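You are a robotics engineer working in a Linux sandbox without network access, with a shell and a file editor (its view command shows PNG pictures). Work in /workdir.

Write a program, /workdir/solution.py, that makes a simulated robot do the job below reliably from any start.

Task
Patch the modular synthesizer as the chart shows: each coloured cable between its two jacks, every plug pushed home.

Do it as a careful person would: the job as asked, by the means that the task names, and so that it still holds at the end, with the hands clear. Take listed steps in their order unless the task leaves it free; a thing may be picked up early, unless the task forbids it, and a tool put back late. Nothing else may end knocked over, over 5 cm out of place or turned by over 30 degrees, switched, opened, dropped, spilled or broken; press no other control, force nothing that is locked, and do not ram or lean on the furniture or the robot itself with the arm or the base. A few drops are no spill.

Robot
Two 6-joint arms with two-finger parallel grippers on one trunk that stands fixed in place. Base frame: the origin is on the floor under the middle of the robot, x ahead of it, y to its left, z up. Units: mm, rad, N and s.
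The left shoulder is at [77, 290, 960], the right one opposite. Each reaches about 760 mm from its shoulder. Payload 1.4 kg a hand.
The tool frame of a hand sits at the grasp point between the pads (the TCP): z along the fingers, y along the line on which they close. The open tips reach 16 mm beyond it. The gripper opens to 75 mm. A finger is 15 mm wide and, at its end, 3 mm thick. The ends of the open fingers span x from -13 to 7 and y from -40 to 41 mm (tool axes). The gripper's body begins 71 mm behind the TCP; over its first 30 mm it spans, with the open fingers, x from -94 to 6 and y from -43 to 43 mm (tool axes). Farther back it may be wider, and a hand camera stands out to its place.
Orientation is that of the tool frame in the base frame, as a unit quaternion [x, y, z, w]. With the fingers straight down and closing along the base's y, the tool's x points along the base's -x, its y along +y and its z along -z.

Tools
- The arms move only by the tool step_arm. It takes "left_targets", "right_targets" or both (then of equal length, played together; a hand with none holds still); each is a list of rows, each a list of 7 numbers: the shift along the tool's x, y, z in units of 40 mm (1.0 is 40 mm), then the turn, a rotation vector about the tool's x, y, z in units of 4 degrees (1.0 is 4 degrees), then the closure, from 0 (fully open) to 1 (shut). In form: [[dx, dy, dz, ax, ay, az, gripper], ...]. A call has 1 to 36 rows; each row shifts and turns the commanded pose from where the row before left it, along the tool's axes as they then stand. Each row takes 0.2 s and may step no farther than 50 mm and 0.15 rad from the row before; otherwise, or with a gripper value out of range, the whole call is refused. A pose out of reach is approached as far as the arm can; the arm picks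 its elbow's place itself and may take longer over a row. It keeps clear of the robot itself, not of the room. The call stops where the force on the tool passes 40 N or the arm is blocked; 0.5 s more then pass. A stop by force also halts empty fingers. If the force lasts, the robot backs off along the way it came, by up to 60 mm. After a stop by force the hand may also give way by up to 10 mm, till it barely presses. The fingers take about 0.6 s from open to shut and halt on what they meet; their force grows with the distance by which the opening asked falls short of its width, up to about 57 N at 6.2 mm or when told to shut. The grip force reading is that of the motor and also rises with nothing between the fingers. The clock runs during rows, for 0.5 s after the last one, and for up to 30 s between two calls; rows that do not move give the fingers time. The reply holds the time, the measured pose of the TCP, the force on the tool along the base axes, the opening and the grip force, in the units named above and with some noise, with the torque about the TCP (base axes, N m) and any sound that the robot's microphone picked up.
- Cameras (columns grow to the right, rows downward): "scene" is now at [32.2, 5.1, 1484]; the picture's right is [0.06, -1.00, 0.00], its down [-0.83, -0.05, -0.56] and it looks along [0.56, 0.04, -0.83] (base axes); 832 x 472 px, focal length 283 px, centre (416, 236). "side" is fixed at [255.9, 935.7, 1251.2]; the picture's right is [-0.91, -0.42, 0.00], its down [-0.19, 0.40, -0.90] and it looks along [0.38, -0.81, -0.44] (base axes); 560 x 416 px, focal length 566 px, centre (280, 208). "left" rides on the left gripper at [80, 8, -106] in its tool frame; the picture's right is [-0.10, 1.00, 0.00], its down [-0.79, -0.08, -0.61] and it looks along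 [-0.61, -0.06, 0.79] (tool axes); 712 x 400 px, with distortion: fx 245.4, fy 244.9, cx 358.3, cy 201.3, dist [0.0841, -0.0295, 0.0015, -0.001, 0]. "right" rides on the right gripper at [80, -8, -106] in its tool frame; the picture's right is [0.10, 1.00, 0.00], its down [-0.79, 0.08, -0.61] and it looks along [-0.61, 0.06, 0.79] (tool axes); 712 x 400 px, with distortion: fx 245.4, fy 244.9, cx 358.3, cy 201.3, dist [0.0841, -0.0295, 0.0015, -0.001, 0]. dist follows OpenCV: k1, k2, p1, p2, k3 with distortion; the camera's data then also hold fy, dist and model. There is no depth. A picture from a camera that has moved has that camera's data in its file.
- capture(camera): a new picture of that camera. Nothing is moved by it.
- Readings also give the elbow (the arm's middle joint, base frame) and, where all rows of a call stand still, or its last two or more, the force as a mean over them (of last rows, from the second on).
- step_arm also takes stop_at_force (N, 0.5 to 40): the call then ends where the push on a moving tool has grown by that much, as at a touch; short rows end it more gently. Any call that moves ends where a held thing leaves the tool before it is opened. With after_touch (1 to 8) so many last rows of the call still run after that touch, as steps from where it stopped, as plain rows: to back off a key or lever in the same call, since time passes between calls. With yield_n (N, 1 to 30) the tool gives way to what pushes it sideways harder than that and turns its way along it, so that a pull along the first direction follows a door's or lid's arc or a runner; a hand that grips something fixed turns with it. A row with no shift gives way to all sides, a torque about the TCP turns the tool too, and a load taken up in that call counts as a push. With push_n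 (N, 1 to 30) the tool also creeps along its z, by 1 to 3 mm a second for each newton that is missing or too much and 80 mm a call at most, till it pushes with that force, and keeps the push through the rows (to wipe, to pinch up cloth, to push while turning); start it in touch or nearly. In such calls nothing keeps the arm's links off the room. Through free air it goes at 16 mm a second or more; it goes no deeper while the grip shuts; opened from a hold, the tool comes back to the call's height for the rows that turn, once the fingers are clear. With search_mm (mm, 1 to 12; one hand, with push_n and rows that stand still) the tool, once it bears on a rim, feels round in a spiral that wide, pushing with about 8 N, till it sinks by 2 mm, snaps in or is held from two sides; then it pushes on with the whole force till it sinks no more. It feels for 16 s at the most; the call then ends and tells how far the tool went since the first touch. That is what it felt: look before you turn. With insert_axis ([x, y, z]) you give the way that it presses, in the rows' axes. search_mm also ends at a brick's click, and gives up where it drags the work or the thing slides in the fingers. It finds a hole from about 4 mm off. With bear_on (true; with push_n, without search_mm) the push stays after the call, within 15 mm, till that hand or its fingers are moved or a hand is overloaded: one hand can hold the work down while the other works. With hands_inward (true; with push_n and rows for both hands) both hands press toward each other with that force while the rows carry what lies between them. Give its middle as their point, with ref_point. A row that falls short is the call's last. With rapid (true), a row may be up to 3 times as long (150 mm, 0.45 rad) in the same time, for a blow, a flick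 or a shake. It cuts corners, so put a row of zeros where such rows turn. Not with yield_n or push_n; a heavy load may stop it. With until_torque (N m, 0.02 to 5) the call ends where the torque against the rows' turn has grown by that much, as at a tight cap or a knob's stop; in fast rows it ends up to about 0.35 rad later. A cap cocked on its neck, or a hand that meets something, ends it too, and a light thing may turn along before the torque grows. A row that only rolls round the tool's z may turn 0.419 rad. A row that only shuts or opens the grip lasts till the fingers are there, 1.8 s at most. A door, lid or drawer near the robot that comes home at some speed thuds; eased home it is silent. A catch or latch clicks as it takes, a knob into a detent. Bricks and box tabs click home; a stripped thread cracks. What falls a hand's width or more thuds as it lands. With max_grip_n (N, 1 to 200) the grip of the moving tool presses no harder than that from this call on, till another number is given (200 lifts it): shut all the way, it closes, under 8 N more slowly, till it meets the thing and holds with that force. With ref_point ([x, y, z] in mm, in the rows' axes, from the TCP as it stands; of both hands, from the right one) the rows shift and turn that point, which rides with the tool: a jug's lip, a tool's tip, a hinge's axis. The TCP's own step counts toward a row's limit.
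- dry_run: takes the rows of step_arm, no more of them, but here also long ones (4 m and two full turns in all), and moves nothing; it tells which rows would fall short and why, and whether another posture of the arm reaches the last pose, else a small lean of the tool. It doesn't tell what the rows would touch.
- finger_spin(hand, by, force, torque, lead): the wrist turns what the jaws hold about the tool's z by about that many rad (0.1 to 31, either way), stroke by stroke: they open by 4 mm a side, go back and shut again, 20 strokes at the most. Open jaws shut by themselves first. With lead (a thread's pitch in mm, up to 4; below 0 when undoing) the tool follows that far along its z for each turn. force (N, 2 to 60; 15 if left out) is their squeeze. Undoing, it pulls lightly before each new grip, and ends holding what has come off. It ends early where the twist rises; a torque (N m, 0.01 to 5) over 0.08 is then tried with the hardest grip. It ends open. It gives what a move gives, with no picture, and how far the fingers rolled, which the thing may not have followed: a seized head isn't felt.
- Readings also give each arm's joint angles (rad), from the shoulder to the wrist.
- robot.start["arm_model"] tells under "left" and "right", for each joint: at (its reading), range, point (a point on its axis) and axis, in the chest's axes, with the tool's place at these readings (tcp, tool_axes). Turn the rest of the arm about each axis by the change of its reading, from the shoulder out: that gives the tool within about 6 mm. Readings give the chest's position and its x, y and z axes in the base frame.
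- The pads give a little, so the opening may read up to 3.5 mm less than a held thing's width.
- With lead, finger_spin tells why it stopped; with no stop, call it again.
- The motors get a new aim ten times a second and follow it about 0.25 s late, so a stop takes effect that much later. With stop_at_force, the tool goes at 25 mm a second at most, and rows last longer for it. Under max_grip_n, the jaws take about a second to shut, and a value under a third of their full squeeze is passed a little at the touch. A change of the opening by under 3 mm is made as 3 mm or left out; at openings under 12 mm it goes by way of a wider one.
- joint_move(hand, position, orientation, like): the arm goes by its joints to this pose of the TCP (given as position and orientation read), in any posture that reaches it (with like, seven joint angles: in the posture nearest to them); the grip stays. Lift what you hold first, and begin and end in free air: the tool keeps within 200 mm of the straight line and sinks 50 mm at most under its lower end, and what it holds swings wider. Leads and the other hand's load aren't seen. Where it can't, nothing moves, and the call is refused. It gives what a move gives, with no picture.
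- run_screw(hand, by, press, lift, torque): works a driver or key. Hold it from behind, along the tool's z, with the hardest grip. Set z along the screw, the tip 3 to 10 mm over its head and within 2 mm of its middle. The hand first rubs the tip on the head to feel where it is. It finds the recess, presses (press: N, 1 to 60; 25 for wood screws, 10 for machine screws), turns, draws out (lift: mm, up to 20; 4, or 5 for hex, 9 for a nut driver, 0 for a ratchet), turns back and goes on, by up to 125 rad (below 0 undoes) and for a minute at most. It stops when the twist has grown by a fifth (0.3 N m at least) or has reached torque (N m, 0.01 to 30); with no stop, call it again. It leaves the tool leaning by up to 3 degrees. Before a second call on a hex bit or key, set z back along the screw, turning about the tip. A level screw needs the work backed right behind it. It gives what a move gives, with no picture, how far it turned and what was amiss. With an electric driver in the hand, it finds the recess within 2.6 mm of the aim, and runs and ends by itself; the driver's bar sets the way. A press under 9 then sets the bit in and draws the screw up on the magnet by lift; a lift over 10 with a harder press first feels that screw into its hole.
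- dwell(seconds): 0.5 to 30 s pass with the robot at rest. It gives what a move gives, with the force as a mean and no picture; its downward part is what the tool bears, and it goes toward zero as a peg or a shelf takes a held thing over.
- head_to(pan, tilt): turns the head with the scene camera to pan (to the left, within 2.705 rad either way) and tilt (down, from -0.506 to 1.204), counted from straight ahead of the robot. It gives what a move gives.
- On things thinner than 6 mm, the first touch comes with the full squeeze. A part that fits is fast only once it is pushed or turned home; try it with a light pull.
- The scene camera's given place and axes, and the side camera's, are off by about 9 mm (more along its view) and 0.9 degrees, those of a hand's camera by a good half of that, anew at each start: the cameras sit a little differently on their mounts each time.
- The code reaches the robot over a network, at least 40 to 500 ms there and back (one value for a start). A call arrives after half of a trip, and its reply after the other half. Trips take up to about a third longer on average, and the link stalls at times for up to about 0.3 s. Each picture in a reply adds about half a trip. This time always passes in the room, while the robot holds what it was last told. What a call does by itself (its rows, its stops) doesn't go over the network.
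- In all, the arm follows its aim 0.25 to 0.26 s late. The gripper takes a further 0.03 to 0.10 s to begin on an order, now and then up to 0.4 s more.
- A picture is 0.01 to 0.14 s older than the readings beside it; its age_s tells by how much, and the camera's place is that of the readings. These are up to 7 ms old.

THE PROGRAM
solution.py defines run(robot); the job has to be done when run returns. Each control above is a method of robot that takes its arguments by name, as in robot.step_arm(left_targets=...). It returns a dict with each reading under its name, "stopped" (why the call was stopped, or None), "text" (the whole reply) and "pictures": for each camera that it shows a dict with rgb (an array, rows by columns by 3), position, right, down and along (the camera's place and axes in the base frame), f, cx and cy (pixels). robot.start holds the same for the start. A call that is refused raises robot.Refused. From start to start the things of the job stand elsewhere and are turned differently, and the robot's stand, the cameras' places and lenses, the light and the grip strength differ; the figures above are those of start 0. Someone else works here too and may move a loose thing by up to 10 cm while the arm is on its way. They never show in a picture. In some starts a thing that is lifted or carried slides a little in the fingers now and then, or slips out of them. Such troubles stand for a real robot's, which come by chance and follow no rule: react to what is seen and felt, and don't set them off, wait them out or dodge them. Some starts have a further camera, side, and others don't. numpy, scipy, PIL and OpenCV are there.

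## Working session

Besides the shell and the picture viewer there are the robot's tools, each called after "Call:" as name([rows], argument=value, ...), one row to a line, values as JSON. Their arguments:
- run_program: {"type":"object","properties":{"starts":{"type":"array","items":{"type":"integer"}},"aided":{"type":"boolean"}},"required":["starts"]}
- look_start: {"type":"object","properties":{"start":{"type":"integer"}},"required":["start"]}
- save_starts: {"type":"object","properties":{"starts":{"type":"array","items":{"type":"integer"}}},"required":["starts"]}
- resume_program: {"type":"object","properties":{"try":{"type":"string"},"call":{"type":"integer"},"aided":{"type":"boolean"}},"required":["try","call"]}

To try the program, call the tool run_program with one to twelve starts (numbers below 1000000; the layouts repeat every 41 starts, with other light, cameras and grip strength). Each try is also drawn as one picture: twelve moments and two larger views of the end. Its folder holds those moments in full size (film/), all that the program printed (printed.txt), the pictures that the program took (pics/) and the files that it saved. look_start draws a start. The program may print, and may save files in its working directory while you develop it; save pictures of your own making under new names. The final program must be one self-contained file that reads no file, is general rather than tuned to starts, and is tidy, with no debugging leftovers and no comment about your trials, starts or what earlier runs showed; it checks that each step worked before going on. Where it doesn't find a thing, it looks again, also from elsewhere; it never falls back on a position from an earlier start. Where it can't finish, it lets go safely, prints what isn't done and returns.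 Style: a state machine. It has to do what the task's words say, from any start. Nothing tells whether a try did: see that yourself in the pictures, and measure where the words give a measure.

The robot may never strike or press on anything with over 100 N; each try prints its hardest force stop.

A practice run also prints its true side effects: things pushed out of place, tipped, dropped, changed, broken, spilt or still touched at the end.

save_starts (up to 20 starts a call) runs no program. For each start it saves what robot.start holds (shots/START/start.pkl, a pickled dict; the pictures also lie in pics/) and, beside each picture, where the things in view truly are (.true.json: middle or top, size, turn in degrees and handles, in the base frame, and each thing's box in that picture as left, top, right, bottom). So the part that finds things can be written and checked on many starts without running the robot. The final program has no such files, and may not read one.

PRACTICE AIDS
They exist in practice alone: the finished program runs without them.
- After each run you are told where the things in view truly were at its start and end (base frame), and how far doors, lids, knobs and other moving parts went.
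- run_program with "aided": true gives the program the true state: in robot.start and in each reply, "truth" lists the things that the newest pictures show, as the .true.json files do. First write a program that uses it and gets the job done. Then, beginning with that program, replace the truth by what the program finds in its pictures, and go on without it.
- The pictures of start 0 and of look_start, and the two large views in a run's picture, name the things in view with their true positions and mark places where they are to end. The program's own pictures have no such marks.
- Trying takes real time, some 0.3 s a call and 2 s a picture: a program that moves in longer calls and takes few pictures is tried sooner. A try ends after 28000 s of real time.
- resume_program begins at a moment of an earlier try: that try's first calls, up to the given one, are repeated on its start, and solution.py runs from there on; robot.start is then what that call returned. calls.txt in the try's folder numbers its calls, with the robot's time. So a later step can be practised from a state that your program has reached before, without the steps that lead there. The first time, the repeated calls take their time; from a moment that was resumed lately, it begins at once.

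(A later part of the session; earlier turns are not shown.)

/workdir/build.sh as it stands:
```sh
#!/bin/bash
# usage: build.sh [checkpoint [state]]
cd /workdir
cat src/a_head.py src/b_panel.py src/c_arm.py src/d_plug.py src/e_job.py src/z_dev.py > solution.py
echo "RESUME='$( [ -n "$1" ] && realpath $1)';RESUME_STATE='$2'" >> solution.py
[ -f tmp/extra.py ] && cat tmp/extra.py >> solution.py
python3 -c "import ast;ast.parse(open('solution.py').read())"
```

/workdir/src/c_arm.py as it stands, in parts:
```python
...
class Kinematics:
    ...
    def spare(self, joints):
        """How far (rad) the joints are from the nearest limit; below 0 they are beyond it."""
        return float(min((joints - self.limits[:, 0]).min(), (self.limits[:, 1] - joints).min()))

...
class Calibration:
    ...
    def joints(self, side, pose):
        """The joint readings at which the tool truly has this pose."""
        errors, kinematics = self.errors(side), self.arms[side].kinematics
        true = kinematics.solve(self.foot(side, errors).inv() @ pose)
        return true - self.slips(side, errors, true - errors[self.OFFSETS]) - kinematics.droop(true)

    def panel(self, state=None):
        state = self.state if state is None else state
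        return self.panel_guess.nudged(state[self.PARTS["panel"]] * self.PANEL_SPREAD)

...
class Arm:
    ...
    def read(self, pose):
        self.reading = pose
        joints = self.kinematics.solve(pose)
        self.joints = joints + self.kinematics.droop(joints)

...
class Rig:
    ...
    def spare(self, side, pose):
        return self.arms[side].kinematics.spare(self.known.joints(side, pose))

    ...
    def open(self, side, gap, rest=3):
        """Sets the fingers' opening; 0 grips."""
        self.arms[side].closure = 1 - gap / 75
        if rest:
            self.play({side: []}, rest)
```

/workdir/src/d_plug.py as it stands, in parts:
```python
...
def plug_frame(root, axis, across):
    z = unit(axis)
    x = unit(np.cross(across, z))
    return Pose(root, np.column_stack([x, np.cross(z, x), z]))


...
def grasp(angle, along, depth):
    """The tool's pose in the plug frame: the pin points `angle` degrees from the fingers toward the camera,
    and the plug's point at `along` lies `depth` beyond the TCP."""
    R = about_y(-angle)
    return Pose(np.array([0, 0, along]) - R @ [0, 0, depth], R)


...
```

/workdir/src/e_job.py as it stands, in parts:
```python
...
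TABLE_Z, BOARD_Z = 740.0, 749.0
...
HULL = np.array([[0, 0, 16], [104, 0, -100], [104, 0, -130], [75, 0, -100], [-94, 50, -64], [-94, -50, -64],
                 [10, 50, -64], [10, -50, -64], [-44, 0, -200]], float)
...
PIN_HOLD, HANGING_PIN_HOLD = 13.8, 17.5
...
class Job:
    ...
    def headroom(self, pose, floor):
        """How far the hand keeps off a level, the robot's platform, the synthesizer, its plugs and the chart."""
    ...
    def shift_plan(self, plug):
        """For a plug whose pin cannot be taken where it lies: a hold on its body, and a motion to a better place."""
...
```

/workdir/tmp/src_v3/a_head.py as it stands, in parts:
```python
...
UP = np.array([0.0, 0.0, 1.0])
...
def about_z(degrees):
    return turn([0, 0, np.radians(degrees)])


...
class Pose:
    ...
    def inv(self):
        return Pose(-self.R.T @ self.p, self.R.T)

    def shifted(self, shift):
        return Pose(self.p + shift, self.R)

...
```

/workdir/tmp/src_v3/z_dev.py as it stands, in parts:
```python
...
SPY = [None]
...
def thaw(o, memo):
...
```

Call:
run_program(starts=[218494,100772,190548,834270,833628,601730,174330,181790,6498,11259], aided=false)

```text
start 218494: the program ran to its end; ended at 808 s after 515 calls; force stops 0; side effects: none; picture: runs/042_start218494/film.png
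truly, at the start (base frame, mm): yellow synth cable middle [593.0, -23.0, 751.0]; yellow mini plug middle [481.0, -8.0, 754.0], turned -89.0 degrees; yellow mini plug middle [482.0, -44.0, 754.0], turned -89.0 degrees; red synth cable middle [594.0, -93.0, 751.0]; red mini plug middle [483.0, -78.0, 754.0], turned -89.0 degrees; red mini plug middle [484.0, -114.0, 754.0], turned -89.0 degrees; blue synth cable middle [597.0, -233.0, 751.0]; blue mini plug middle [486.0, -218.0, 754.0], turned -89.0 degrees; blue mini plug middle [487.0, -254.0, 754.0], turned -89.0 degrees; green synth cable middle [591.0, 47.0, 751.0]; green mini plug middle [480.0, 62.0, 754.0], turned -89.0 degrees; green mini plug middle [481.0, 26.0, 754.0], turned -89.0 degrees; purple synth cable middle [596.0, -163.0, 751.0]; purple mini plug middle [484.0, -148.0, 754.0], turned -89.0 degrees; purple mini plug middle [485.0, -184.0, 754.0], turned -89.0 degrees; modular gain knob middle [502.0, 158.0, 796.0], turned to 218.0 degrees (shut 0.0, open 270.0)
truly, at the end (base frame, mm): yellow synth cable middle [573.0, 405.0, 828.0]; yellow mini plug middle [497.0, 389.0, 799.0], turned -19.0 degrees; yellow mini plug middle [520.0, 451.0, 799.0], turned 41.0 degrees; red synth cable middle [549.0, 337.0, 824.0]; red mini plug middle [474.0, 327.0, 799.0], turned -12.0 degrees; red mini plug middle [485.0, 358.0, 799.0], turned 41.0 degrees; blue synth cable middle [503.0, 242.0, 829.0]; blue mini plug middle [427.0, 204.0, 799.0], turned -12.0 degrees; blue mini plug middle [462.0, 296.0, 799.0], turned 44.0 degrees; green synth cable middle [543.0, 331.0, 815.0]; green mini plug middle [451.0, 265.0, 799.0], turned -18.0 degrees; green mini plug middle [554.0, 421.0, 799.0], turned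 38.0 degrees; purple synth cable middle [515.0, 217.0, 822.0]; purple mini plug middle [461.0, 173.0, 799.0], turned -11.0 degrees; purple mini plug middle [439.0, 234.0, 799.0], turned 47.0 degrees; modular synthesizer middle [515.0, 294.0, 765.0], turned -111.0 degrees
truly, parts that move: modular gain knob turns from 0 (shut) to 270 (open) degrees: 218 at the start, 218 to 218 on the way, 218 at the end; modular decay knob turns from 0 (shut) to 270 (open) degrees: 181 at the start, 181 to 181 on the way, 181 at the end; modular cutoff knob turns from 0 (shut) to 270 (open) degrees: 144 at the start, 144 to 144 on the way, 144 at the end; modular tempo knob turns from 0 (shut) to 270 (open) degrees: 70 at the start, 70 to 70 on the way, 70 at the end; modular tune knob turns from 0 (shut) to 270 (open) degrees: 107 at the start, 107 to 107 on the way, 107 at the end
The patch is complete.

start 100772: the program ran to its end; ended at 701 s after 485 calls; force stops 0; side effects: none; picture: runs/042_start100772/film.png
truly, at the start (base frame, mm): yellow synth cable middle [537.0, 36.0, 751.0]; yellow mini plug middle [426.0, 55.0, 754.0], turned -90.0 degrees; yellow mini plug middle [426.0, 19.0, 754.0], turned -90.0 degrees; red synth cable middle [536.0, -33.0, 751.0]; red mini plug middle [426.0, -15.0, 754.0], turned -90.0 degrees; red mini plug middle [425.0, -51.0, 754.0], turned -90.0 degrees; blue synth cable middle [535.0, -174.0, 751.0]; blue mini plug middle [424.0, -155.0, 754.0], turned -90.0 degrees; blue mini plug middle [424.0, -191.0, 754.0], turned -90.0 degrees; green synth cable middle [538.0, 106.0, 751.0]; green mini plug middle [427.0, 125.0, 754.0], turned -90.0 degrees; green mini plug middle [426.0, 89.0, 754.0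], turned -90.0 degrees; purple synth cable middle [536.0, -104.0, 751.0]; purple mini plug middle [425.0, -85.0, 754.0], turned -90.0 degrees; purple mini plug middle [425.0, -121.0, 754.0], turned -90.0 degrees; cable board middle [509.0, -33.0, 744.0], turned -90.0 degrees
truly, at the end (base frame, mm): yellow synth cable middle [514.0, 477.0, 830.0]; yellow mini plug middle [454.0, 430.0, 799.0], turned 8.0 degrees; yellow mini plug middle [447.0, 495.0, 799.0], turned 74.0 degrees; red synth cable middle [521.0, 408.0, 825.0]; red mini plug middle [461.0, 364.0, 799.0], turned 9.0 degrees; red mini plug middle [457.0, 397.0, 799.0], turned 66.0 degrees; blue synth cable middle [532.0, 296.0, 833.0]; blue mini plug middle [475.0, 233.0, 799.0], turned 6.0 degrees; blue mini plug middle [465.0, 331.0, 799.0], turned 73.0 degrees; green synth cable middle [517.0, 396.0, 815.0]; green mini plug middle [468.0, 298.0, 799.0], turned 1.0 degrees; green mini plug middle [490.0, 483.0, 799.0], turned 64.0 degrees; purple synth cable middle [541.0, 288.0, 824.0]; purple mini plug middle [519.0, 221.0, 799.0], turned 10.0 degrees; purple mini plug middle [472.0, 265.0, 799.0], turned 74.0 degrees; modular tempo knob middle [534.0, 488.0, 796.0], turned to 70.0 degrees (shut 0.0, open 270.0)
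truly, parts that move: modular tempo knob turns from 0 (shut) to 270 (open) degrees: 70 at the start, 70 to 70 on the way, 70 at the end; modular gain knob turns from 0 (shut) to 270 (open) degrees: 218 at the start, 218 to 218 on the way, 218 at the end; modular decay knob turns from 0 (shut) to 270 (open) degrees: 181 at the start, 181 to 181 on the way, 181 at the end; modular tune knob turns from 0 (shut) to 270 (open) degrees: 107 at the start, 107 to 107 on the way, 107 at the end; modular cutoff knob turns from 0 (shut) to 270 (open) degrees: 144 at the start, 144 to 144 on the way, 144 at the end
The patch is complete.

start 190548: the program ran to its end; ended at 921 s after 510 calls; force stops 1, the hardest at 40 N; side effects: none; picture: runs/042_start190548/film.png
truly, at the start (base frame, mm): yellow synth cable middle [551.0, 29.0, 751.0]; yellow mini plug middle [440.0, 49.0, 754.0], turned -91.0 degrees; yellow mini plug middle [439.0, 13.0, 754.0], turned -91.0 degrees; red synth cable middle [549.0, -41.0, 751.0]; red mini plug middle [439.0, -21.0, 754.0], turned -91.0 degrees; red mini plug middle [438.0, -57.0, 754.0], turned -91.0 degrees; blue synth cable middle [547.0, -181.0, 751.0]; blue mini plug middle [437.0, -161.0, 754.0], turned -91.0 degrees; blue mini plug middle [436.0, -197.0, 754.0], turned -91.0 degrees; green synth cable middle [552.0, 99.0, 751.0]; green mini plug middle [441.0, 119.0, 754.0], turned -91.0 degrees; green mini plug middle [440.0, 83.0, 754.0], turned -91.0 degrees; purple synth cable middle [548.0, -111.0, 751.0]; purple mini plug middle [438.0, -91.0, 754.0], turned -91.0 degrees; purple mini plug middle [437.0, -127.0, 754.0], turned -91.0 degrees; modular gain knob middle [477.0, 201.0,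 796.0], turned to 218.0 degrees (shut 0.0, open 270.0)
truly, at the end (base frame, mm): yellow synth cable middle [511.0, 458.0, 829.0]; yellow mini plug middle [438.0, 429.0, 799.0], turned -8.0 degrees; yellow mini plug middle [452.0, 494.0, 799.0], turned 53.0 degrees; red synth cable middle [496.0, 387.0, 824.0]; red mini plug middle [425.0, 365.0, 799.0], turned -5.0 degrees; red mini plug middle [431.0, 397.0, 799.0], turned 52.0 degrees; blue synth cable middle [467.0, 284.0, 826.0]; blue mini plug middle [397.0, 236.0, 799.0], turned -20.0 degrees; blue mini plug middle [417.0, 332.0, 799.0], turned 56.0 degrees; green synth cable middle [491.0, 379.0, 814.0]; green mini plug middle [410.0, 300.0, 799.0], turned -9.0 degrees; green mini plug middle [490.0, 469.0, 799.0], turned 65.0 degrees; purple synth cable middle [482.0, 260.0, 819.0]; purple mini plug middle [434.0, 211.0, 799.0], turned -14.0 degrees; purple mini plug middle [404.0, 268.0, 799.0], turned 56.0 degrees; modular synthesizer middle [470.0, 338.0, 765.0], turned -102.0 degrees
truly, parts that move: modular gain knob turns from 0 (shut) to 270 (open) degrees: 218 at the start, 218 to 218 on the way, 218 at the end; modular tune knob turns from 0 (shut) to 270 (open) degrees: 107 at the start, 107 to 107 on the way, 107 at the end; modular cutoff knob turns from 0 (shut) to 270 (open) degrees: 144 at the start, 144 to 144 on the way, 144 at the end; modular decay knob turns from 0 (shut) to 270 (open) degrees: 181 at the start, 181 to 181 on the way, 181 at the end; modular tempo knob turns from 0 (shut) to 270 (open) degrees: 70 at the start, 70 to 70 on the way, 70 at the end
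The patch is complete.

start 834270: the program ran to its end; ended at 680 s after 474 calls; force stops 0; side effects: none; picture: runs/042_start834270/film.png
truly, at the start (base frame, mm): yellow synth cable middle [510.0, 16.0, 751.0]; yellow mini plug middle [399.0, 34.0, 754.0], turned -90.0 degrees; yellow mini plug middle [399.0, -2.0, 754.0], turned -90.0 degrees; red synth cable middle [509.0, -54.0, 751.0]; red mini plug middle [399.0, -36.0, 754.0], turned -90.0 degrees; red mini plug middle [398.0, -72.0, 754.0], turned -90.0 degrees; blue synth cable middle [509.0, -194.0, 751.0]; blue mini plug middle [398.0, -176.0, 754.0], turned -90.0 degrees; blue mini plug middle [398.0, -212.0, 754.0], turned -90.0 degrees; green synth cable middle [510.0, 86.0, 751.0]; green mini plug middle [399.0, 104.0, 754.0], turned -90.0 degrees; green mini plug middle [399.0, 68.0, 754.0], turned -90.0 degrees; purple synth cable middle [509.0, -124.0, 751.0]; purple mini plug middle [398.0, -106.0, 754.0], turned -90.0 degrees; purple mini plug middle [398.0, -142.0, 754.0], turned -90.0 degrees; modular gain knob middle [510.0, 242.0, 796.0], turned to 218.0 degrees (shut 0.0, open 270.0)
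truly, at the end (base frame, mm): yellow synth cable middle [480.0, 498.0, 832.0]; yellow mini plug middle [416.0, 453.0, 799.0], turned 0.0 degrees; yellow mini plug middle [413.0, 519.0, 799.0], turned 69.0 degrees; red synth cable middle [482.0, 425.0, 825.0]; red mini plug middle [418.0, 387.0, 799.0], turned 8.0 degrees; red mini plug middle [417.0, 420.0, 799.0], turned 69.0 degrees; blue synth cable middle [480.0, 319.0, 827.0]; blue mini plug middle [424.0, 255.0, 799.0], turned 8.0 degrees; blue mini plug middle [420.0, 354.0, 799.0], turned 70.0 degrees; green synth cable middle [479.0, 416.0, 815.0]; green mini plug middle [421.0, 321.0, 799.0], turned -5.0 degrees; green mini plug middle [455.0, 504.0, 799.0], turned 63.0 degrees; purple synth cable middle [501.0, 300.0, 819.0]; purple mini plug middle [466.0, 241.0, 799.0], turned 6.0 degrees; purple mini plug middle [422.0, 288.0, 799.0], turned 66.0 degrees; modular tune knob middle [502.0, 440.0, 796.0], turned to 107.0 degrees (shut 0.0, open 270.0)
truly, parts that move: modular gain knob turns from 0 (shut) to 270 (open) degrees: 218 at the start, 218 to 218 on the way, 218 at the end; modular tune knob turns from 0 (shut) to 270 (open) degrees: 107 at the start, 107 to 107 on the way, 107 at the end; modular decay knob turns from 0 (shut) to 270 (open) degrees: 181 at the start, 181 to 181 on the way, 181 at the end; modular tempo knob turns from 0 (shut) to 270 (open) degrees: 70 at the start, 70 to 70 on the way, 70 at the end; modular cutoff knob turns from 0 (shut) to 270 (open) degrees: 144 at the start, 144 to 144 on the way, 144 at the end
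The patch is complete.

start 833628: the program ran to its end; ended at 710 s after 481 calls; force stops 0; side effects: none; picture: runs/042_start833628/film.png
truly, at the start (base frame, mm): yellow synth cable middle [529.0, 50.0, 751.0]; yellow mini plug middle [421.0, 83.0, 754.0], turned -98.0 degrees; yellow mini plug middle [417.0, 47.0, 754.0], turned -98.0 degrees; red synth cable middle [520.0, -19.0, 751.0]; red mini plug middle [412.0, 13.0, 754.0], turned -98.0 degrees; red mini plug middle [407.0, -22.0, 754.0], turned -98.0 degrees; blue synth cable middle [501.0, -158.0, 751.0]; blue mini plug middle [393.0, -125.0, 754.0], turned -98.0 degrees; blue mini plug middle [389.0, -161.0, 754.0], turned -98.0 degrees; green synth cable middle [538.0, 119.0, 751.0]; green mini plug middle [431.0, 152.0, 754.0], turned -98.0 degrees; green mini plug middle [426.0, 116.0, 754.0], turned -98.0 degrees; purple synth cable middle [510.0, -89.0, 751.0]; purple mini plug middle [403.0, -56.0, 754.0], turned -98.0 degrees; purple mini plug middle [398.0, -92.0, 754.0], turned -98.0 degrees; modular gain knob middle [497.0, 251.0, 796.0], turned to 218.0 degrees (shut 0.0, open 270.0)
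truly, at the end (base frame, mm): yellow synth cable middle [497.0, 510.0, 823.0]; yellow mini plug middle [430.0, 472.0, 799.0], turned -9.0 degrees; yellow mini plug middle [436.0, 538.0, 799.0], turned 54.0 degrees; red synth cable middle [491.0, 441.0, 825.0]; red mini plug middle [424.0, 406.0, 799.0], turned -7.0 degrees; red mini plug middle [427.0, 439.0, 799.0], turned 55.0 degrees; blue synth cable middle [475.0, 331.0, 829.0]; blue mini plug middle [413.0, 275.0, 799.0], turned -13.0 degrees; blue mini plug middle [422.0, 373.0, 799.0], turned 56.0 degrees; green synth cable middle [486.0, 426.0, 820.0]; green mini plug middle [476.0, 518.0, 799.0], turned -14.0 degrees; green mini plug middle [419.0, 340.0, 799.0], turned -9.0 degrees; purple synth cable middle [494.0, 310.0, 821.0]; purple mini plug middle [453.0, 255.0, 799.0], turned -7.0 degrees; purple mini plug middle [416.0, 308.0, 799.0], turned 54.0 degrees; modular synthesizer middle [473.0, 385.0, 765.0], turned -95.0 degrees
truly, parts that move: modular gain knob turns from 0 (shut) to 270 (open) degrees: 218 at the start, 218 to 218 on the way, 218 at the end; modular decay knob turns from 0 (shut) to 270 (open) degrees: 181 at the start, 181 to 181 on the way, 181 at the end; modular cutoff knob turns from 0 (shut) to 270 (open) degrees: 144 at the start, 144 to 144 on the way, 144 at the end; modular tune knob turns from 0 (shut) to 270 (open) degrees: 107 at the start, 107 to 107 on the way, 107 at the end; modular tempo knob turns from 0 (shut) to 270 (open) degrees: 70 at the start, 70 to 70 on the way, 70 at the end
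The patch is complete.

start 601730: the program ran to its end; ended at 795 s after 555 calls; force stops 0; side effects: none; picture: runs/042_start601730/film.png
truly, at the start (base frame, mm): yellow synth cable middle [596.0, -34.0, 751.0]; yellow mini plug middle [487.0, -7.0, 754.0], turned -94.0 degrees; yellow mini plug middle [484.0, -43.0, 754.0], turned -94.0 degrees; red synth cable middle [591.0, -103.0, 751.0]; red mini plug middle [482.0, -77.0, 754.0], turned -94.0 degrees; red mini plug middle [479.0, -113.0, 754.0], turned -94.0 degrees; blue synth cable middle [580.0, -243.0, 751.0]; blue mini plug middle [471.0, -217.0, 754.0], turned -94.0 degrees; blue mini plug middle [468.0, -252.0, 754.0], turned -94.0 degrees; green synth cable middle [602.0, 36.0, 751.0]; green mini plug middle [492.0, 63.0, 754.0], turned -94.0 degrees; green mini plug middle [490.0, 27.0, 754.0], turned -94.0 degrees; purple synth cable middle [585.0, -173.0, 751.0]; purple mini plug middle [476.0, -147.0, 754.0], turned -94.0 degrees; purple mini plug middle [473.0, -183.0, 754.0], turned -94.0 degrees; modular gain knob middle [541.0, 161.0, 796.0], turned to 218.0 degrees (shut 0.0, open 270.0)
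truly, at the end (base frame, mm): yellow synth cable middle [560.0, 416.0, 830.0]; yellow mini plug middle [488.0, 385.0, 799.0], turned -14.0 degrees; yellow mini plug middle [497.0, 451.0, 799.0], turned 55.0 degrees; red synth cable middle [547.0, 349.0, 825.0]; red mini plug middle [478.0, 320.0, 799.0], turned -1.0 degrees; red mini plug middle [483.0, 353.0, 799.0], turned 71.0 degrees; blue synth cable middle [525.0, 243.0, 826.0]; blue mini plug middle [459.0, 190.0, 799.0], turned -5.0 degrees; blue mini plug middle [473.0, 287.0, 799.0], turned 69.0 degrees; green synth cable middle [542.0, 338.0, 815.0]; green mini plug middle [468.0, 255.0, 799.0], turned -25.0 degrees; green mini plug middle [537.0, 428.0, 799.0], turned 47.0 degrees; purple synth cable middle [542.0, 219.0, 819.0]; purple mini plug middle [498.0, 167.0, 799.0], turned -8.0 degrees; purple mini plug middle [463.0, 222.0, 799.0], turned 62.0 degrees; modular tempo knob middle [580.0, 422.0, 796.0], turned to 70.0 degrees (shut 0.0, open 270.0)
truly, parts that move: modular gain knob turns from 0 (shut) to 270 (open) degrees: 218 at the start, 218 to 218 on the way, 218 at the end; modular tempo knob turns from 0 (shut) to 270 (open) degrees: 70 at the start, 70 to 70 on the way, 70 at the end; modular cutoff knob turns from 0 (shut) to 270 (open) degrees: 144 at the start, 144 to 144 on the way, 144 at the end; modular tune knob turns from 0 (shut) to 270 (open) degrees: 107 at the start, 107 to 107 on the way, 107 at the end; modular decay knob turns from 0 (shut) to 270 (open) degrees: 181 at the start, 181 to 181 on the way, 181 at the end
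The patch is complete.

start 174330: the program ran to its end; ended at 715 s after 474 calls; force stops 0; side effects: none; picture: runs/042_start174330/film.png
truly, at the start (base frame, mm): yellow synth cable middle [594.0, -30.0, 751.0]; yellow mini plug middle [484.0, -6.0, 754.0], turned -93.0 degrees; yellow mini plug middle [482.0, -42.0, 754.0], turned -93.0 degrees; red synth cable middle [590.0, -100.0, 751.0]; red mini plug middle [480.0, -76.0, 754.0], turned -93.0 degrees; red mini plug middle [478.0, -112.0, 754.0], turned -93.0 degrees; blue synth cable middle [582.0, -240.0, 751.0]; blue mini plug middle [472.0, -216.0, 754.0], turned -93.0 degrees; blue mini plug middle [470.0, -252.0, 754.0], turned -93.0 degrees; green synth cable middle [598.0, 40.0, 751.0]; green mini plug middle [488.0, 64.0, 754.0], turned -93.0 degrees; green mini plug middle [486.0, 28.0, 754.0], turned -93.0 degrees; purple synth cable middle [586.0, -170.0, 751.0]; purple mini plug middle [476.0, -146.0, 754.0], turned -93.0 degrees; purple mini plug middle [474.0, -182.0, 754.0], turned -93.0 degrees; modular gain knob middle [569.0, 167.0, 796.0], turned to 218.0 degrees (shut 0.0, open 270.0)
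truly, at the end (base frame, mm): yellow synth cable middle [541.0, 423.0, 832.0]; yellow mini plug middle [477.0, 380.0, 799.0], turned 6.0 degrees; yellow mini plug middle [475.0, 446.0, 799.0], turned 60.0 degrees; red synth cable middle [543.0, 351.0, 825.0]; red mini plug middle [479.0, 314.0, 799.0], turned 5.0 degrees; red mini plug middle [478.0, 347.0, 799.0], turned 80.0 degrees; blue synth cable middle [538.0, 245.0, 829.0]; blue mini plug middle [482.0, 182.0, 799.0], turned 2.0 degrees; blue mini plug middle [480.0, 281.0, 799.0], turned 74.0 degrees; green synth cable middle [541.0, 342.0, 815.0]; green mini plug middle [481.0, 248.0, 799.0], turned -4.0 degrees; green mini plug middle [518.0, 430.0, 799.0], turned 47.0 degrees; purple synth cable middle [559.0, 225.0, 821.0]; purple mini plug middle [525.0, 166.0, 799.0], turned 8.0 degrees; purple mini plug middle [482.0, 215.0, 799.0], turned 71.0 degrees; modular tempo knob middle [562.0, 431.0, 796.0], turned to 70.0 degrees (shut 0.0, open 270.0)
truly, parts that move: modular gain knob turns from 0 (shut) to 270 (open) degrees: 218 at the start, 218 to 218 on the way, 218 at the end; modular tempo knob turns from 0 (shut) to 270 (open) degrees: 70 at the start, 70 to 70 on the way, 70 at the end; modular decay knob turns from 0 (shut) to 270 (open) degrees: 181 at the start, 181 to 181 on the way, 181 at the end; modular cutoff knob turns from 0 (shut) to 270 (open) degrees: 144 at the start, 144 to 144 on the way, 144 at the end; modular tune knob turns from 0 (shut) to 270 (open) degrees: 107 at the start, 107 to 107 on the way, 107 at the end
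The patch is complete.

start 181790: the program ran to its end; ended at 784 s after 509 calls; force stops 0; side effects: none; picture: runs/042_start181790/film.png
truly, at the start (base frame, mm): yellow synth cable middle [501.0, 80.0, 751.0]; yellow mini plug middle [389.0, 86.0, 754.0], turned -84.0 degrees; yellow mini plug middle [393.0, 51.0, 754.0], turned -84.0 degrees; red synth cable middle [508.0, 10.0, 751.0]; red mini plug middle [396.0, 17.0, 754.0], turned -84.0 degrees; red mini plug middle [400.0, -19.0, 754.0], turned -84.0 degrees; blue synth cable middle [522.0, -129.0, 751.0]; blue mini plug middle [410.0, -122.0, 754.0], turned -84.0 degrees; blue mini plug middle [414.0, -158.0, 754.0], turned -84.0 degrees; green synth cable middle [495.0, 149.0, 751.0]; green mini plug middle [382.0, 156.0, 754.0], turned -84.0 degrees; green mini plug middle [386.0, 120.0, 754.0], turned -84.0 degrees; purple synth cable middle [515.0, -60.0, 751.0]; purple mini plug middle [403.0, -53.0, 754.0], turned -84.0 degrees; purple mini plug middle [407.0, -89.0, 754.0], turned -84.0 degrees; modular gain knob middle [564.0, 264.0, 796.0], turned to 218.0 degrees (shut 0.0, open 270.0)
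truly, at the end (base frame, mm): yellow synth cable middle [615.0, 523.0, 831.0]; yellow mini plug middle [539.0, 494.0, 799.0], turned -10.0 degrees; yellow mini plug middle [556.0, 558.0, 799.0], turned 47.0 degrees; red synth cable middle [593.0, 444.0, 824.0]; red mini plug middle [521.0, 431.0, 799.0], turned -11.0 degrees; red mini plug middle [530.0, 462.0, 799.0], turned 47.0 degrees; blue synth cable middle [557.0, 347.0, 828.0]; blue mini plug middle [486.0, 303.0, 799.0], turned -18.0 degrees; blue mini plug middle [512.0, 399.0, 799.0], turned 44.0 degrees; green synth cable middle [584.0, 445.0, 816.0]; green mini plug middle [503.0, 367.0, 799.0], turned -17.0 degrees; green mini plug middle [592.0, 531.0, 799.0], turned 40.0 degrees; purple synth cable middle [572.0, 323.0, 821.0]; purple mini plug middle [522.0, 276.0, 799.0], turned -17.0 degrees; purple mini plug middle [495.0, 335.0, 799.0], turned 45.0 degrees; modular synthesizer middle [565.0, 401.0, 765.0], turned -106.0 degrees
truly, parts that move: modular gain knob turns from 0 (shut) to 270 (open) degrees: 218 at the start, 218 to 218 on the way, 218 at the end; modular cutoff knob turns from 0 (shut) to 270 (open) degrees: 144 at the start, 144 to 144 on the way, 144 at the end; modular tune knob turns from 0 (shut) to 270 (open) degrees: 107 at the start, 107 to 107 on the way, 107 at the end; modular tempo knob turns from 0 (shut) to 270 (open) degrees: 70 at the start, 70 to 70 on the way, 70 at the end; modular decay knob turns from 0 (shut) to 270 (open) degrees: 181 at the start, 181 to 181 on the way, 181 at the end
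The patch is complete.

start 6498: the program ran to its end; ended at 832 s after 518 calls; force stops 0; side effects: none; picture: runs/042_start6498/film.png
truly, at the start (base frame, mm): yellow synth cable middle [478.0, 45.0, 751.0]; yellow mini plug middle [366.0, 52.0, 754.0], turned -84.0 degrees; yellow mini plug middle [370.0, 16.0, 754.0], turned -84.0 degrees; red synth cable middle [485.0, -25.0, 751.0]; red mini plug middle [373.0, -18.0, 754.0], turned -84.0 degrees; red mini plug middle [377.0, -54.0, 754.0], turned -84.0 degrees; blue synth cable middle [499.0, -164.0, 751.0]; blue mini plug middle [387.0, -157.0, 754.0], turned -84.0 degrees; blue mini plug middle [391.0, -193.0, 754.0], turned -84.0 degrees; green synth cable middle [472.0, 114.0, 751.0]; green mini plug middle [359.0, 121.0, 754.0], turned -84.0 degrees; green mini plug middle [363.0, 86.0, 754.0], turned -84.0 degrees; purple synth cable middle [492.0, -94.0, 751.0]; purple mini plug middle [380.0, -88.0, 754.0], turned -84.0 degrees; purple mini plug middle [384.0, -123.0, 754.0], turned -84.0 degrees; cable board middle [459.0, -27.0, 744.0], turned -84.0 degrees
truly, at the end (base frame, mm): yellow synth cable middle [513.0, 490.0, 832.0]; yellow mini plug middle [445.0, 451.0, 799.0], turned 2.0 degrees; yellow mini plug middle [448.0, 517.0, 799.0], turned 53.0 degrees; red synth cable middle [508.0, 418.0, 825.0]; red mini plug middle [442.0, 385.0, 799.0], turned -2.0 degrees; red mini plug middle [444.0, 418.0, 799.0], turned 54.0 degrees; blue synth cable middle [497.0, 312.0, 827.0]; blue mini plug middle [436.0, 253.0, 799.0], turned -4.0 degrees; blue mini plug middle [441.0, 352.0, 799.0], turned 59.0 degrees; green synth cable middle [505.0, 409.0,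 815.0]; green mini plug middle [439.0, 319.0, 799.0], turned -3.0 degrees; green mini plug middle [489.0, 499.0, 799.0], turned 53.0 degrees; purple synth cable middle [517.0, 291.0, 820.0]; purple mini plug middle [477.0, 235.0, 799.0], turned -6.0 degrees; purple mini plug middle [438.0, 286.0, 799.0], turned 60.0 degrees; modular synthesizer middle [491.0, 366.0, 765.0], turned -93.0 degrees
truly, parts that move: modular gain knob turns from 0 (shut) to 270 (open) degrees: 218 at the start, 218 to 218 on the way, 218 at the end; modular tune knob turns from 0 (shut) to 270 (open) degrees: 107 at the start, 107 to 107 on the way, 107 at the end; modular decay knob turns from 0 (shut) to 270 (open) degrees: 181 at the start, 181 to 181 on the way, 181 at the end; modular cutoff knob turns from 0 (shut) to 270 (open) degrees: 144 at the start, 144 to 144 on the way, 144 at the end; modular tempo knob turns from 0 (shut) to 270 (open) degrees: 70 at the start, 70 to 70 on the way, 70 at the end
The patch is complete.

start 11259: the program ran to its end; ended at 848 s after 481 calls; force stops 0; side effects: none; picture: runs/042_start11259/film.png
truly, at the start (base frame, mm): yellow synth cable middle [511.0, -56.0, 751.0]; yellow mini plug middle [399.0, -53.0, 754.0], turned -83.0 degrees; yellow mini plug middle [403.0, -88.0, 754.0], turned -83.0 degrees; red synth cable middle [520.0, -125.0, 751.0]; red mini plug middle [408.0, -122.0, 754.0], turned -83.0 degrees; red mini plug middle [412.0, -158.0, 754.0], turned -83.0 degrees; blue synth cable middle [538.0, -264.0, 751.0]; blue mini plug middle [426.0, -261.0, 754.0], turned -83.0 degrees; blue mini plug middle [431.0, -296.0, 754.0], turned -83.0 degrees; green synth cable middle [502.0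, 13.0, 751.0]; green mini plug middle [389.0, 17.0, 754.0], turned -83.0 degrees; green mini plug middle [394.0, -19.0, 754.0], turned -83.0 degrees; purple synth cable middle [529.0, -195.0, 751.0]; purple mini plug middle [417.0, -191.0, 754.0], turned -83.0 degrees; purple mini plug middle [422.0, -227.0, 754.0], turned -83.0 degrees; modular gain knob middle [484.0, 147.0, 796.0], turned to 218.0 degrees (shut 0.0, open 270.0)
truly, at the end (base frame, mm): yellow synth cable middle [514.0, 402.0, 828.0]; yellow mini plug middle [440.0, 374.0, 799.0], turned -13.0 degrees; yellow mini plug middle [453.0, 439.0, 799.0], turned 54.0 degrees; red synth cable middle [499.0, 331.0, 825.0]; red mini plug middle [428.0, 309.0, 799.0], turned -5.0 degrees; red mini plug middle [434.0, 342.0, 799.0], turned 54.0 degrees; blue synth cable middle [468.0, 233.0, 831.0]; blue mini plug middle [403.0, 180.0, 799.0], turned -2.0 degrees; blue mini plug middle [422.0, 277.0, 799.0], turned 58.0 degrees; green synth cable middle [495.0, 325.0, 815.0]; green mini plug middle [415.0, 244.0, 799.0], turned -16.0 degrees; green mini plug middle [491.0, 415.0, 799.0], turned 50.0 degrees; purple synth cable middle [486.0, 211.0, 823.0]; purple mini plug middle [441.0, 155.0, 799.0], turned -5.0 degrees; purple mini plug middle [409.0, 212.0, 799.0], turned 66.0 degrees; modular tempo knob middle [534.0, 406.0, 796.0], turned to 70.0 degrees (shut 0.0, open 270.0)
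truly, parts that move: modular gain knob turns from 0 (shut) to 270 (open) degrees: 218 at the start, 218 to 218 on the way, 218 at the end; modular tempo knob turns from 0 (shut) to 270 (open) degrees: 70 at the start, 70 to 70 on the way, 70 at the end; modular tune knob turns from 0 (shut) to 270 (open) degrees: 107 at the start, 107 to 107 on the way, 107 at the end; modular cutoff knob turns from 0 (shut) to 270 (open) degrees: 144 at the start, 144 to 144 on the way, 144 at the end; modular decay knob turns from 0 (shut) to 270 (open) degrees: 181 at the start, 181 to 181 on the way, 181 at the end
The patch is complete.
```

```bash
cd /workdir && head -12 runs/042_start190548/calls.txt | cut -c1-220; grep -n -i "40 N\|passes\|backs\|backed" runs/042_start190548/calls.txt | cut -c1-300 | head; cat runs/042_start833628/printed.txt; cut -d' ' -f1-12 runs/042_start190548/calls.txt | sed -E 's/[0-9.]+//g' | sort | uniq -c | sort -rn | head -20
```

```text
1 3.0 s step_arm
2 4.5 s head_to
3 5.0 s capture
4 9.6 s step_arm
5 10.0 s capture
6 14.2 s step_arm
7 14.8 s capture
8 19.7 s step_arm
9 20.2 s capture
10 25.5 s step_arm
11 25.8 s capture
12 29.9 s step_arm
The patch is complete.
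    410   s step_arm
     99   s capture
      1   s head_to
```

```bash
cd /workdir && ls tmp/extra.py 2>/dev/null; ./build.sh && python3 - <<'EOF'
import re
for s in (190548,833628):
    L=[l.split() for l in open(f'/workdir/runs/042_start{s}/calls.txt')]
    print(s,''.join('c' if l[3]=='capture' else '.' for l in L))
EOF
```

```text
190548 ..c.c.c.c.c.c.c.c.c.c..c.c.c.c.c.c.c..c.c.........c.c......c...........c..c..c.......c..c.c.......c..c..c.........c..c.c.........c.c......c..........c..c..c.........c..c.c.......c..c..c.....c...........c..c.c.................c.c........c...................c..c..c.....c...........c..c.c........c..c..c........c.......c............c..c.c.......c.c.......c...........c..c..c..........c..c.c.........c..c..c........c..c.c.......c.c........c.........c..c..c..........c..c.c.........c..c..c............c...c.c.c....
833628 ..c.c.c.c.c.c.c.c.c.c..c.c.c.c.c.c.c..c.c.........c.c..........c.c.c..c........c..c...c........c..c.c.......c..c...c......c.........c..c.c.........c.c......c...........c..c..c........c..c.c.......c..c..c........c...........c..c.c........c.c......c..........c..c..c........c..c.c.......c..c..c...........c..c.c........c.c.........c.........c..c..c........c..c.c........c..c..c..........c..c.c.......c.c.........c.........c..c.c............c..c.c.......c..c..c..........c...c.c.c....
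```

Call:
run_program(starts=[190548,833628], aided=true)

```text
start 190548: the program ran to its end; ended at 889 s after 483 calls; force stops 0; side effects: none; picture: runs/043_start190548/film.png
truly, at the start (base frame, mm): yellow synth cable middle [551.0, 29.0, 751.0]; yellow mini plug middle [440.0, 49.0, 754.0], turned -91.0 degrees; yellow mini plug middle [439.0, 13.0, 754.0], turned -91.0 degrees; red synth cable middle [549.0, -41.0, 751.0]; red mini plug middle [439.0, -21.0, 754.0], turned -91.0 degrees; red mini plug middle [438.0, -57.0, 754.0], turned -91.0 degrees; blue synth cable middle [547.0, -181.0, 751.0]; blue mini plug middle [437.0, -161.0, 754.0], turned -91.0 degrees; blue mini plug middle [436.0, -197.0, 754.0], turned -91.0 degrees; green synth cable middle [552.0, 99.0, 751.0]; green mini plug middle [441.0, 119.0, 754.0], turned -91.0 degrees; green mini plug middle [440.0, 83.0, 754.0], turned -91.0 degrees; purple synth cable middle [548.0, -111.0, 751.0]; purple mini plug middle [438.0, -91.0, 754.0], turned -91.0 degrees; purple mini plug middle [437.0, -127.0, 754.0], turned -91.0 degrees; modular gain knob middle [477.0, 201.0, 796.0], turned to 218.0 degrees (shut 0.0, open 270.0)
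truly, at the end (base frame, mm): yellow synth cable middle [512.0, 456.0, 832.0]; yellow mini plug middle [438.0, 429.0, 799.0], turned -10.0 degrees; yellow mini plug middle [452.0, 494.0, 799.0], turned 53.0 degrees; red synth cable middle [496.0, 387.0, 824.0]; red mini plug middle [425.0, 365.0, 799.0], turned -7.0 degrees; red mini plug middle [431.0, 397.0, 799.0], turned 52.0 degrees; blue synth cable middle [466.0, 284.0, 828.0]; blue mini plug middle [397.0, 236.0, 799.0], turned -9.0 degrees; blue mini plug middle [417.0, 332.0, 799.0], turned 62.0 degrees; green synth cable middle [492.0, 379.0, 815.0]; green mini plug middle [410.0, 300.0, 799.0], turned -14.0 degrees; green mini plug middle [490.0, 469.0, 799.0], turned 54.0 degrees; purple synth cable middle [482.0, 261.0, 821.0]; purple mini plug middle [434.0, 211.0, 799.0], turned -12.0 degrees; purple mini plug middle [404.0, 268.0, 799.0], turned 54.0 degrees; modular synthesizer middle [470.0, 338.0, 765.0], turned -102.0 degrees
truly, parts that move: modular gain knob turns from 0 (shut) to 270 (open) degrees: 218 at the start, 218 to 218 on the way, 218 at the end; modular tune knob turns from 0 (shut) to 270 (open) degrees: 107 at the start, 107 to 107 on the way, 107 at the end; modular cutoff knob turns from 0 (shut) to 270 (open) degrees: 144 at the start, 144 to 144 on the way, 144 at the end; modular decay knob turns from 0 (shut) to 270 (open) degrees: 181 at the start, 181 to 181 on the way, 181 at the end; modular tempo knob turns from 0 (shut) to 270 (open) degrees: 70 at the start, 70 to 70 on the way, 70 at the end
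The patch is complete.

start 833628: the program ran to its end; ended at 774 s after 554 calls; force stops 0; side effects: none; picture: runs/043_start833628/film.png
truly, at the start (base frame, mm): yellow synth cable middle [529.0, 50.0, 751.0]; yellow mini plug middle [421.0, 83.0, 754.0], turned -98.0 degrees; yellow mini plug middle [417.0, 47.0, 754.0], turned -98.0 degrees; red synth cable middle [520.0, -19.0, 751.0]; red mini plug middle [412.0, 13.0, 754.0], turned -98.0 degrees; red mini plug middle [407.0, -22.0, 754.0], turned -98.0 degrees; blue synth cable middle [501.0, -158.0, 751.0]; blue mini plug middle [393.0, -125.0, 754.0], turned -98.0 degrees; blue mini plug middle [389.0, -161.0, 754.0], turned -98.0 degrees; green synth cable middle [538.0, 119.0, 751.0]; green mini plug middle [431.0, 152.0, 754.0], turned -98.0 degrees; green mini plug middle [426.0, 116.0, 754.0], turned -98.0 degrees; purple synth cable middle [510.0, -89.0, 751.0]; purple mini plug middle [403.0, -56.0, 754.0], turned -98.0 degrees; purple mini plug middle [398.0, -92.0, 754.0], turned -98.0 degrees; modular gain knob middle [497.0, 251.0, 796.0], turned to 218.0 degrees (shut 0.0, open 270.0)
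truly, at the end (base frame, mm): yellow synth cable middle [497.0, 509.0, 823.0]; yellow mini plug middle [430.0, 472.0, 799.0], turned -13.0 degrees; yellow mini plug middle [436.0, 538.0, 799.0], turned 52.0 degrees; red synth cable middle [491.0, 440.0, 825.0]; red mini plug middle [424.0, 406.0, 799.0], turned -7.0 degrees; red mini plug middle [427.0, 439.0, 799.0], turned 55.0 degrees; blue synth cable middle [475.0, 331.0, 829.0]; blue mini plug middle [413.0, 275.0, 799.0], turned -13.0 degrees; blue mini plug middle [422.0, 373.0, 799.0], turned 56.0 degrees; green synth cable middle [486.0, 426.0, 820.0]; green mini plug middle [476.0, 518.0, 799.0], turned -10.0 degrees; green mini plug middle [419.0, 340.0, 799.0], turned -7.0 degrees; purple synth cable middle [494.0, 309.0, 820.0]; purple mini plug middle [453.0, 255.0, 799.0], turned -4.0 degrees; purple mini plug middle [416.0, 308.0, 799.0], turned 57.0 degrees; modular synthesizer middle [473.0, 385.0, 765.0], turned -95.0 degrees
truly, parts that move: modular gain knob turns from 0 (shut) to 270 (open) degrees: 218 at the start, 218 to 218 on the way, 218 at the end; modular decay knob turns from 0 (shut) to 270 (open) degrees: 181 at the start, 181 to 181 on the way, 181 at the end; modular cutoff knob turns from 0 (shut) to 270 (open) degrees: 144 at the start, 144 to 144 on the way, 144 at the end; modular tune knob turns from 0 (shut) to 270 (open) degrees: 107 at the start, 107 to 107 on the way, 107 at the end; modular tempo knob turns from 0 (shut) to 270 (open) degrees: 70 at the start, 70 to 70 on the way, 70 at the end
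The patch is complete.
```

```bash
cd /workdir && cp tmp/final_v2.py solution.py; W=140 bash tmp/L 43 833628 37 150 | grep -v "marks\|truth-est" | head -70; echo; W=140 bash tmp/L 43 190548 37 500 "seat \[" | awk '{print}' | tail -32
```

```text
[37 t74] [471.67 385.5 788. ] -4.74
[37 t74] ===== decide None
[37 t74] ===== find green
[39 t77] lying [417.81 151.15 754. ] 169.03 0.99 True
[39 t77] lying [413.23 115.33 754. ] 169.96 0.96 True
[39 t77] ===== pick green
[41 t79] lying [418.96 153.63 754. ] 170.36 1.0 True
[41 t79] lying [414.59 117.66 753.99] 171.28 1.0 True
[46 t88] gap 2.0 [-1.61 -0.98 -0.72]
[47 t90] ===== decide green
[47 t90] ===== present green
[47 t90] station [419.57 98.97 848.66] [ 0.22 0.84 -0.5 ]
[48 t94] ===== take green
[51 t96] take 0.96 [ 2.15 1.39 -0.97] [ 0.26 -0.47 -0. ]
[55 t102] gaps 8.8 2.0
[57 t104] ===== decide green
[57 t104] ===== hang green
[62 t118] ===== catch green
[68 t128] hanging [(array([507.15, -50.67, 958.61]), array([ 0.03, -0.04, -1. ]), 0.99), (array([507.63, -51.07, 959.01]), array([ 0.05, -0.
[71 t134] close 0.94 [ 0.48 0.49 -2.09] [-1. 0. 0.03] [ 0.71 0.7 -0.05]
[74 t139] caught 7.3
[79 t144] caught 2.2
[81 t148] ===== decide green
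[81 t148] ===== carry green
[84 t153] ===== aim green
[87 t157] aim 1.0 [-0. 0.04 -2.51]
[88 t158] ===== touch green
[90 t161] moved [ 0.2 -0.05 0.06]
[90 t161] TOUCH [-0.36 0.05 0.3 ] [-0.62 5.17 0. ]
[90 t161] ===== probe green
[94 t165] aimed [ 0. -1.] at [ 0.41 -1.86 3.83] pressed [-2.1 -2.18 0.54]
[95 t165] moved [ 0.06 0.5 -0.31]
[95 t165] MISS [-2.26 -1.83 -0.19]
[95 t165] ===== probe green
[99 t169] aimed [ 1. -0.52] at [ 1.33 -0.93 4.23] pressed [ 1.02 -0.67 0.14]
[100 t169] moved [ 0.19 -0.22 -0.14]
[100 t169] MISS [ 0.93 -0.86 -0.21]
[100 t169] ===== probe green
[106 t176] aimed [ 0.2 -0.29] at [-0.56 -0.77 3.18] pressed [-0.27 0.48 -5.82]
[106 t176] ===== seat green
[107 t179] # step_arm {'stop_at_force': 17} ['heard: snap', "stopped in row 12 (left hand): the force on the tool changed by as much as was 
[107 t179] seat [ -0.32 -0.8 -13.52] [-0.6 -0.6 4. ] True
[108 t181] seat [ -0.41 -0.91 -13.82] [-0.6 -0.6 7.3] True
[110 t184] ===== verify green
[111 t184] standing ENVELOPE GATE 1.0 0.48
[112 t186] ===== decide green
[112 t186] ===== present green
[112 t186] station [404.33 157.29 907.87] [ 0.22 0.84 -0.5 ]
[113 t188] ===== take green
[116 t191] take 0.93 [-2.17 5.33 0.88] [-1.6 1.07 -0.01]
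[119 t196] gaps 8.8 2.2
[121 t198] ===== decide green
[121 t198] ===== carry green
[124 t203] ===== aim green
[127 t206] aim 1.0 [ 0. -0.29 0.08]
[128 t208] ===== touch green
[130 t210] moved [ 0.57 -0.51 -0.12]
[130 t210] TOUCH [-2.49 0.38 2.07] [-1.53 5.06 -0. ]
[130 t210] ===== probe green
[138 t218] aimed [ 0. -1.] at [-0.79 -1.72 3.9 ] pressed [-0.06 -1.19 0.37]
[139 t218] moved [ 0.99 -1.47 -0.01]
[139 t218] MISS [ 0.65 -3.05 -0.04]
[139 t218] ===== probe green
[145 t225] aimed [-0.72 0.17] at [-0.8 -0.11 2.79] pressed [-1.22 -0.87 0.29]
[146 t225] moved [ 0.75 -1.02 -0.26]
[146 t225] MISS [-0.5 -2.01 -0.24]
[146 t225] ===== probe green

[86 t181] seat [ -0.03 -1.54 -14.27] [-2.6 1.1 6.6] True
[87 t184] seat [ -0.42 -1.28 -14.85] [-5.1 0.7 10.9] True
[116 t235] seat [ -0.56 -0.55 -14.13] [-4.4 -1.4 1.3] True
[117 t238] seat [ -0.38 -0.92 -14.31] [-4. -1.8 3.7] True
[166 t329] seat [ -0.52 0.15 -14.06] [-3.6 -0.3 4.5] True
[167 t331] seat [ -0.42 0.04 -14.34] [-3.7 -1.7 6.1] True
[209 t398] seat [ -0.9 0.01 -14.24] [-2.7 -2.9 2.5] True
[210 t402] seat [ -1.11 0.13 -14.41] [-3.1 -2.3 3.8] True
[258 t491] seat [ -0.13 -0.1 -14.09] [-3.2 -0.2 2.5] True
[259 t494] seat [ -0.1 -0.14 -14.26] [-2.5 -0.9 3.7] True
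[301 t559] seat [ -1.09 0.48 -14.27] [-2.4 -1.1 2.5] True
[302 t562] seat [ -0.93 -0.02 -14.43] [-2.5 -0.9 3.9] True
[349 t649] seat [ -0.92 -2.05 -14.43] [-2.4 -0.2 5.2] True
[350 t652] seat [ -1.09 -2.04 -14.56] [-3.7 0.2 6.6] True
[380 t704] seat [ -0.96 0.32 -14.02] [-1.9 -0.2 5.1] True
[381 t706] seat [ -1.1 0.49 -14.22] [-2.4 -0.2 8.1] True
[437 t806] seat [ -0.76 0.28 -14.21] [-2. 0.4 6.1] True
[438 t809] seat [ -0.81 0.34 -14.38] [-3.6 -0.1 7.8] True
[465 t856] seat [ -0.94 -0.92 -13.91] [-2.2 0.2 4.7] True
[466 t859] seat [ -0.88 -1.01 -14.16] [-3.5 -0.4 5.1] True
```

```bash
cd /workdir && cat > tmp/t22.py <<'EOF'
import sys,os
src=''.join(open('/workdir/src/'+f).read() for f in ('a_head.py','b_panel.py','c_arm.py','d_plug.py','e_job.py','z_dev.py'))
exec(src)
def log(*a): pass
SPY[0]=None
n,state,fr=pickle.load(open('/workdir/runs/043_start833628/ck_039_pick.pk','rb')); job=thaw(fr,{})
def lying(x,y,h,z=754): 
    ax=about_z(h)[:,0]; return plug_frame([x,y,z],ax,np.cross(ax,UP))
p=lying(419,153.6,170.4)
for tilt in (10,15,20,25,30,35):
    for lift in (0,25):
        pose=(p@grasp(90+tilt,PIN_HOLD,11.5)).shifted(UP*lift)
        print(tilt,lift,round(job.rig.spare('right',pose),2),round(job.headroom(pose,TABLE_Z-8),1), job.known.joints('right',pose))
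print(job.rig.arms['right'].kinematics.limits.T)
print(job.known.panel().inv()((p@grasp(115,PIN_HOLD,11.5))(HULL)))
print(job.shift_plan(p))
EOF
python3 tmp/t22.py; grep -l "===== hang\|===== shift" runs/03[0-8]_start*/log.txt | while read f; do echo $f $(grep -c FAULT $f) $(grep -c "===== hang" $f) $(grep -c "===== shift" $f); done
```

```text
10 0 -0.65 17.6 [ 0.9   1.64 -0.11  1.54  1.71  1.05]
10 25 -0.68 27.5 [ 0.9   1.61 -0.14  1.59  1.71  1.05]
15 0 -0.57 17.7 [ 0.93  1.6  -0.03  1.45  1.79  1.07]
15 25 -0.59 27.0 [ 0.93  1.56 -0.05  1.51  1.79  1.06]
20 0 -0.49 17.8 [0.95 1.56 0.05 1.38 1.87 1.08]
20 25 -0.51 26.5 [0.95 1.52 0.03 1.43 1.87 1.08]
25 0 -0.42 15.2 [0.98 1.53 0.12 1.3  1.96 1.09]
25 25 -0.44 26.0 [0.98 1.49 0.1  1.36 1.96 1.09]
30 0 -0.35 11.4 [1.   1.5  0.19 1.23 2.04 1.1 ]
30 25 -0.37 25.5 [1.   1.46 0.17 1.29 2.04 1.1 ]
35 0 -0.08 7.1 [1.03 1.38 0.46 1.05 2.12 1.11]
35 25 -0.17 25.1 [1.03 1.38 0.37 1.15 2.12 1.11]
[[-2.58 -1.54  0.54 -1.54  0.03 -2.06]
 [ 3.02  2.06  3.05  1.54  3.11  2.06]]
[[ -45.18 -234.45  -38.08]
 [-187.94 -222.31   23.1 ]
 [-200.58 -221.24   50.29]
 [-161.75 -224.54   35.36]
 [  10.26 -188.98   74.15]
 [   1.78 -288.62   74.15]
 [ -83.66 -181.     30.2 ]
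 [ -92.13 -280.64   30.2 ]
 [ -96.4  -230.09  176.28]]
None
runs/030_start2071/log.txt 0 39 4
runs/030_start220/log.txt 0 23 1
runs/030_start5026/log.txt 0 24 4
runs/030_start9046/log.txt 0 7 0
runs/031_start2071/log.txt 0 5 0
runs/031_start220/log.txt 0 5 0
runs/031_start3097/log.txt 0 5 0
runs/031_start5026/log.txt 0 5 0
runs/032_start1004/log.txt 3 3 0
runs/032_start11056/log.txt 1 3 0
runs/032_start2071/log.txt 3 6 3
runs/032_start220/log.txt 3 4 0
runs/032_start3097/log.txt 3 3 0
runs/032_start5026/log.txt 3 2 0
runs/032_start7036/log.txt 3 7 1
runs/032_start9046/log.txt 3 2 0
runs/037_start9046/log.txt 0 1 0
```

```bash
cd /workdir && cat > tmp/t23.py <<'EOF'
import sys,os,glob,json,re
src=''.join(open('/workdir/src/'+f).read() for f in ('a_head.py','b_panel.py','c_arm.py','d_plug.py','e_job.py','z_dev.py'))
exec(src)
def log(*a): pass
SPY[0]=None
def lying(x,y,h,z=754): 
    ax=about_z(h)[:,0]; return plug_frame([x,y,z],ax,np.cross(ax,UP))
# layouts
rows={}
for d in sorted(glob.glob('/workdir/shots/*')):
    s=int(d.split('/')[-1]); T={}
    for f in glob.glob(d+'/**/*.true.json',recursive=True):
        j=json.load(open(f)); j=j if isinstance(j,list) else j.get('things',j)
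        for t in j: T[(t['name'],tuple(np.round(t.get('centre',t.get('top',[0]))).tolist()))]=t
    g=[t for (n,_),t in T.items() if n=='green mini plug']; b=[t for (n,_),t in T.items() if n=='cable board']; m=[t for (n,_),t in T.items() if n=='modular synthesizer']
    if b and m: rows[s%41]=(b[0]['centre'],b[0]['yaw'],m[0]['centre'],m[0]['yaw'],[t['centre'] for t in g])
for k in sorted(rows): print(k,np.round(rows[k][0][:2]),rows[k][1],np.round(rows[k][2][:2]),rows[k][3],[np.round(c[:2]).tolist() for c in rows[k][4]])
pickle.dump(rows,open('/workdir/tmp/layouts.pk','wb'))
EOF
python3 tmp/t23.py
```

```text
(no output)
```

```bash
cd /workdir && ls shots | head -5; ls -a shots/1 shots/1/pics; head -c 900 shots/1/pics/000_scene.true.json
```

```text
0
1
10
11
12
shots/1:
.
..
pics
start.pkl

shots/1/pics:
.
..
000_left.json
000_left.png
000_left.true.json
000_right.json
000_right.png
000_right.true.json
000_scene.json
000_scene.png
000_scene.true.json
000_side.json
000_side.png
000_side.true.json
{"time_s": 0.0, "things": [{"name": "yellow synth cable", "centre": [545.0, -34.0, 751.0], "corners": [[458.0, -57.0, 754.0], [620.0, -44.0, 751.0], [619.0, -18.0, 751.0], [457.0, -21.0, 754.0]], "top_z": 754.0, "box": [446, 195, 462, 243]}, {"name": "yellow mini plug", "centre": [434.0, -22.0, 754.0], "size": [10.0, 10.0, 50.0], "yaw": -87.0, "tilt": 90, "foot_top_z": [749.0, 759.0], "box": [446, 242, 450, 259]}, {"name": "yellow mini plug", "centre": [435.0, -58.0, 754.0], "size": [10.0, 10.0, 50.0], "yaw": -87.0, "tilt": 90, "foot_top_z": [749.0, 759.0], "box": [459, 243, 463, 260]}, {"name": "red synth cable", "centre": [549.0, -104.0, 751.0], "corners": [[462.0, -127.0, 754.0], [624.0, -114.0, 751.0], [623.0, -87.0, 751.0], [460.0, -91.0, 754.0]], "top_z": 754.0, "box":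 [470, 196, 488, 244]}, {"name": "red mini plug", "centre": [437.0, -92.0, 754.0], "size": [10.0, 10.0, 50.0], "yaw
```

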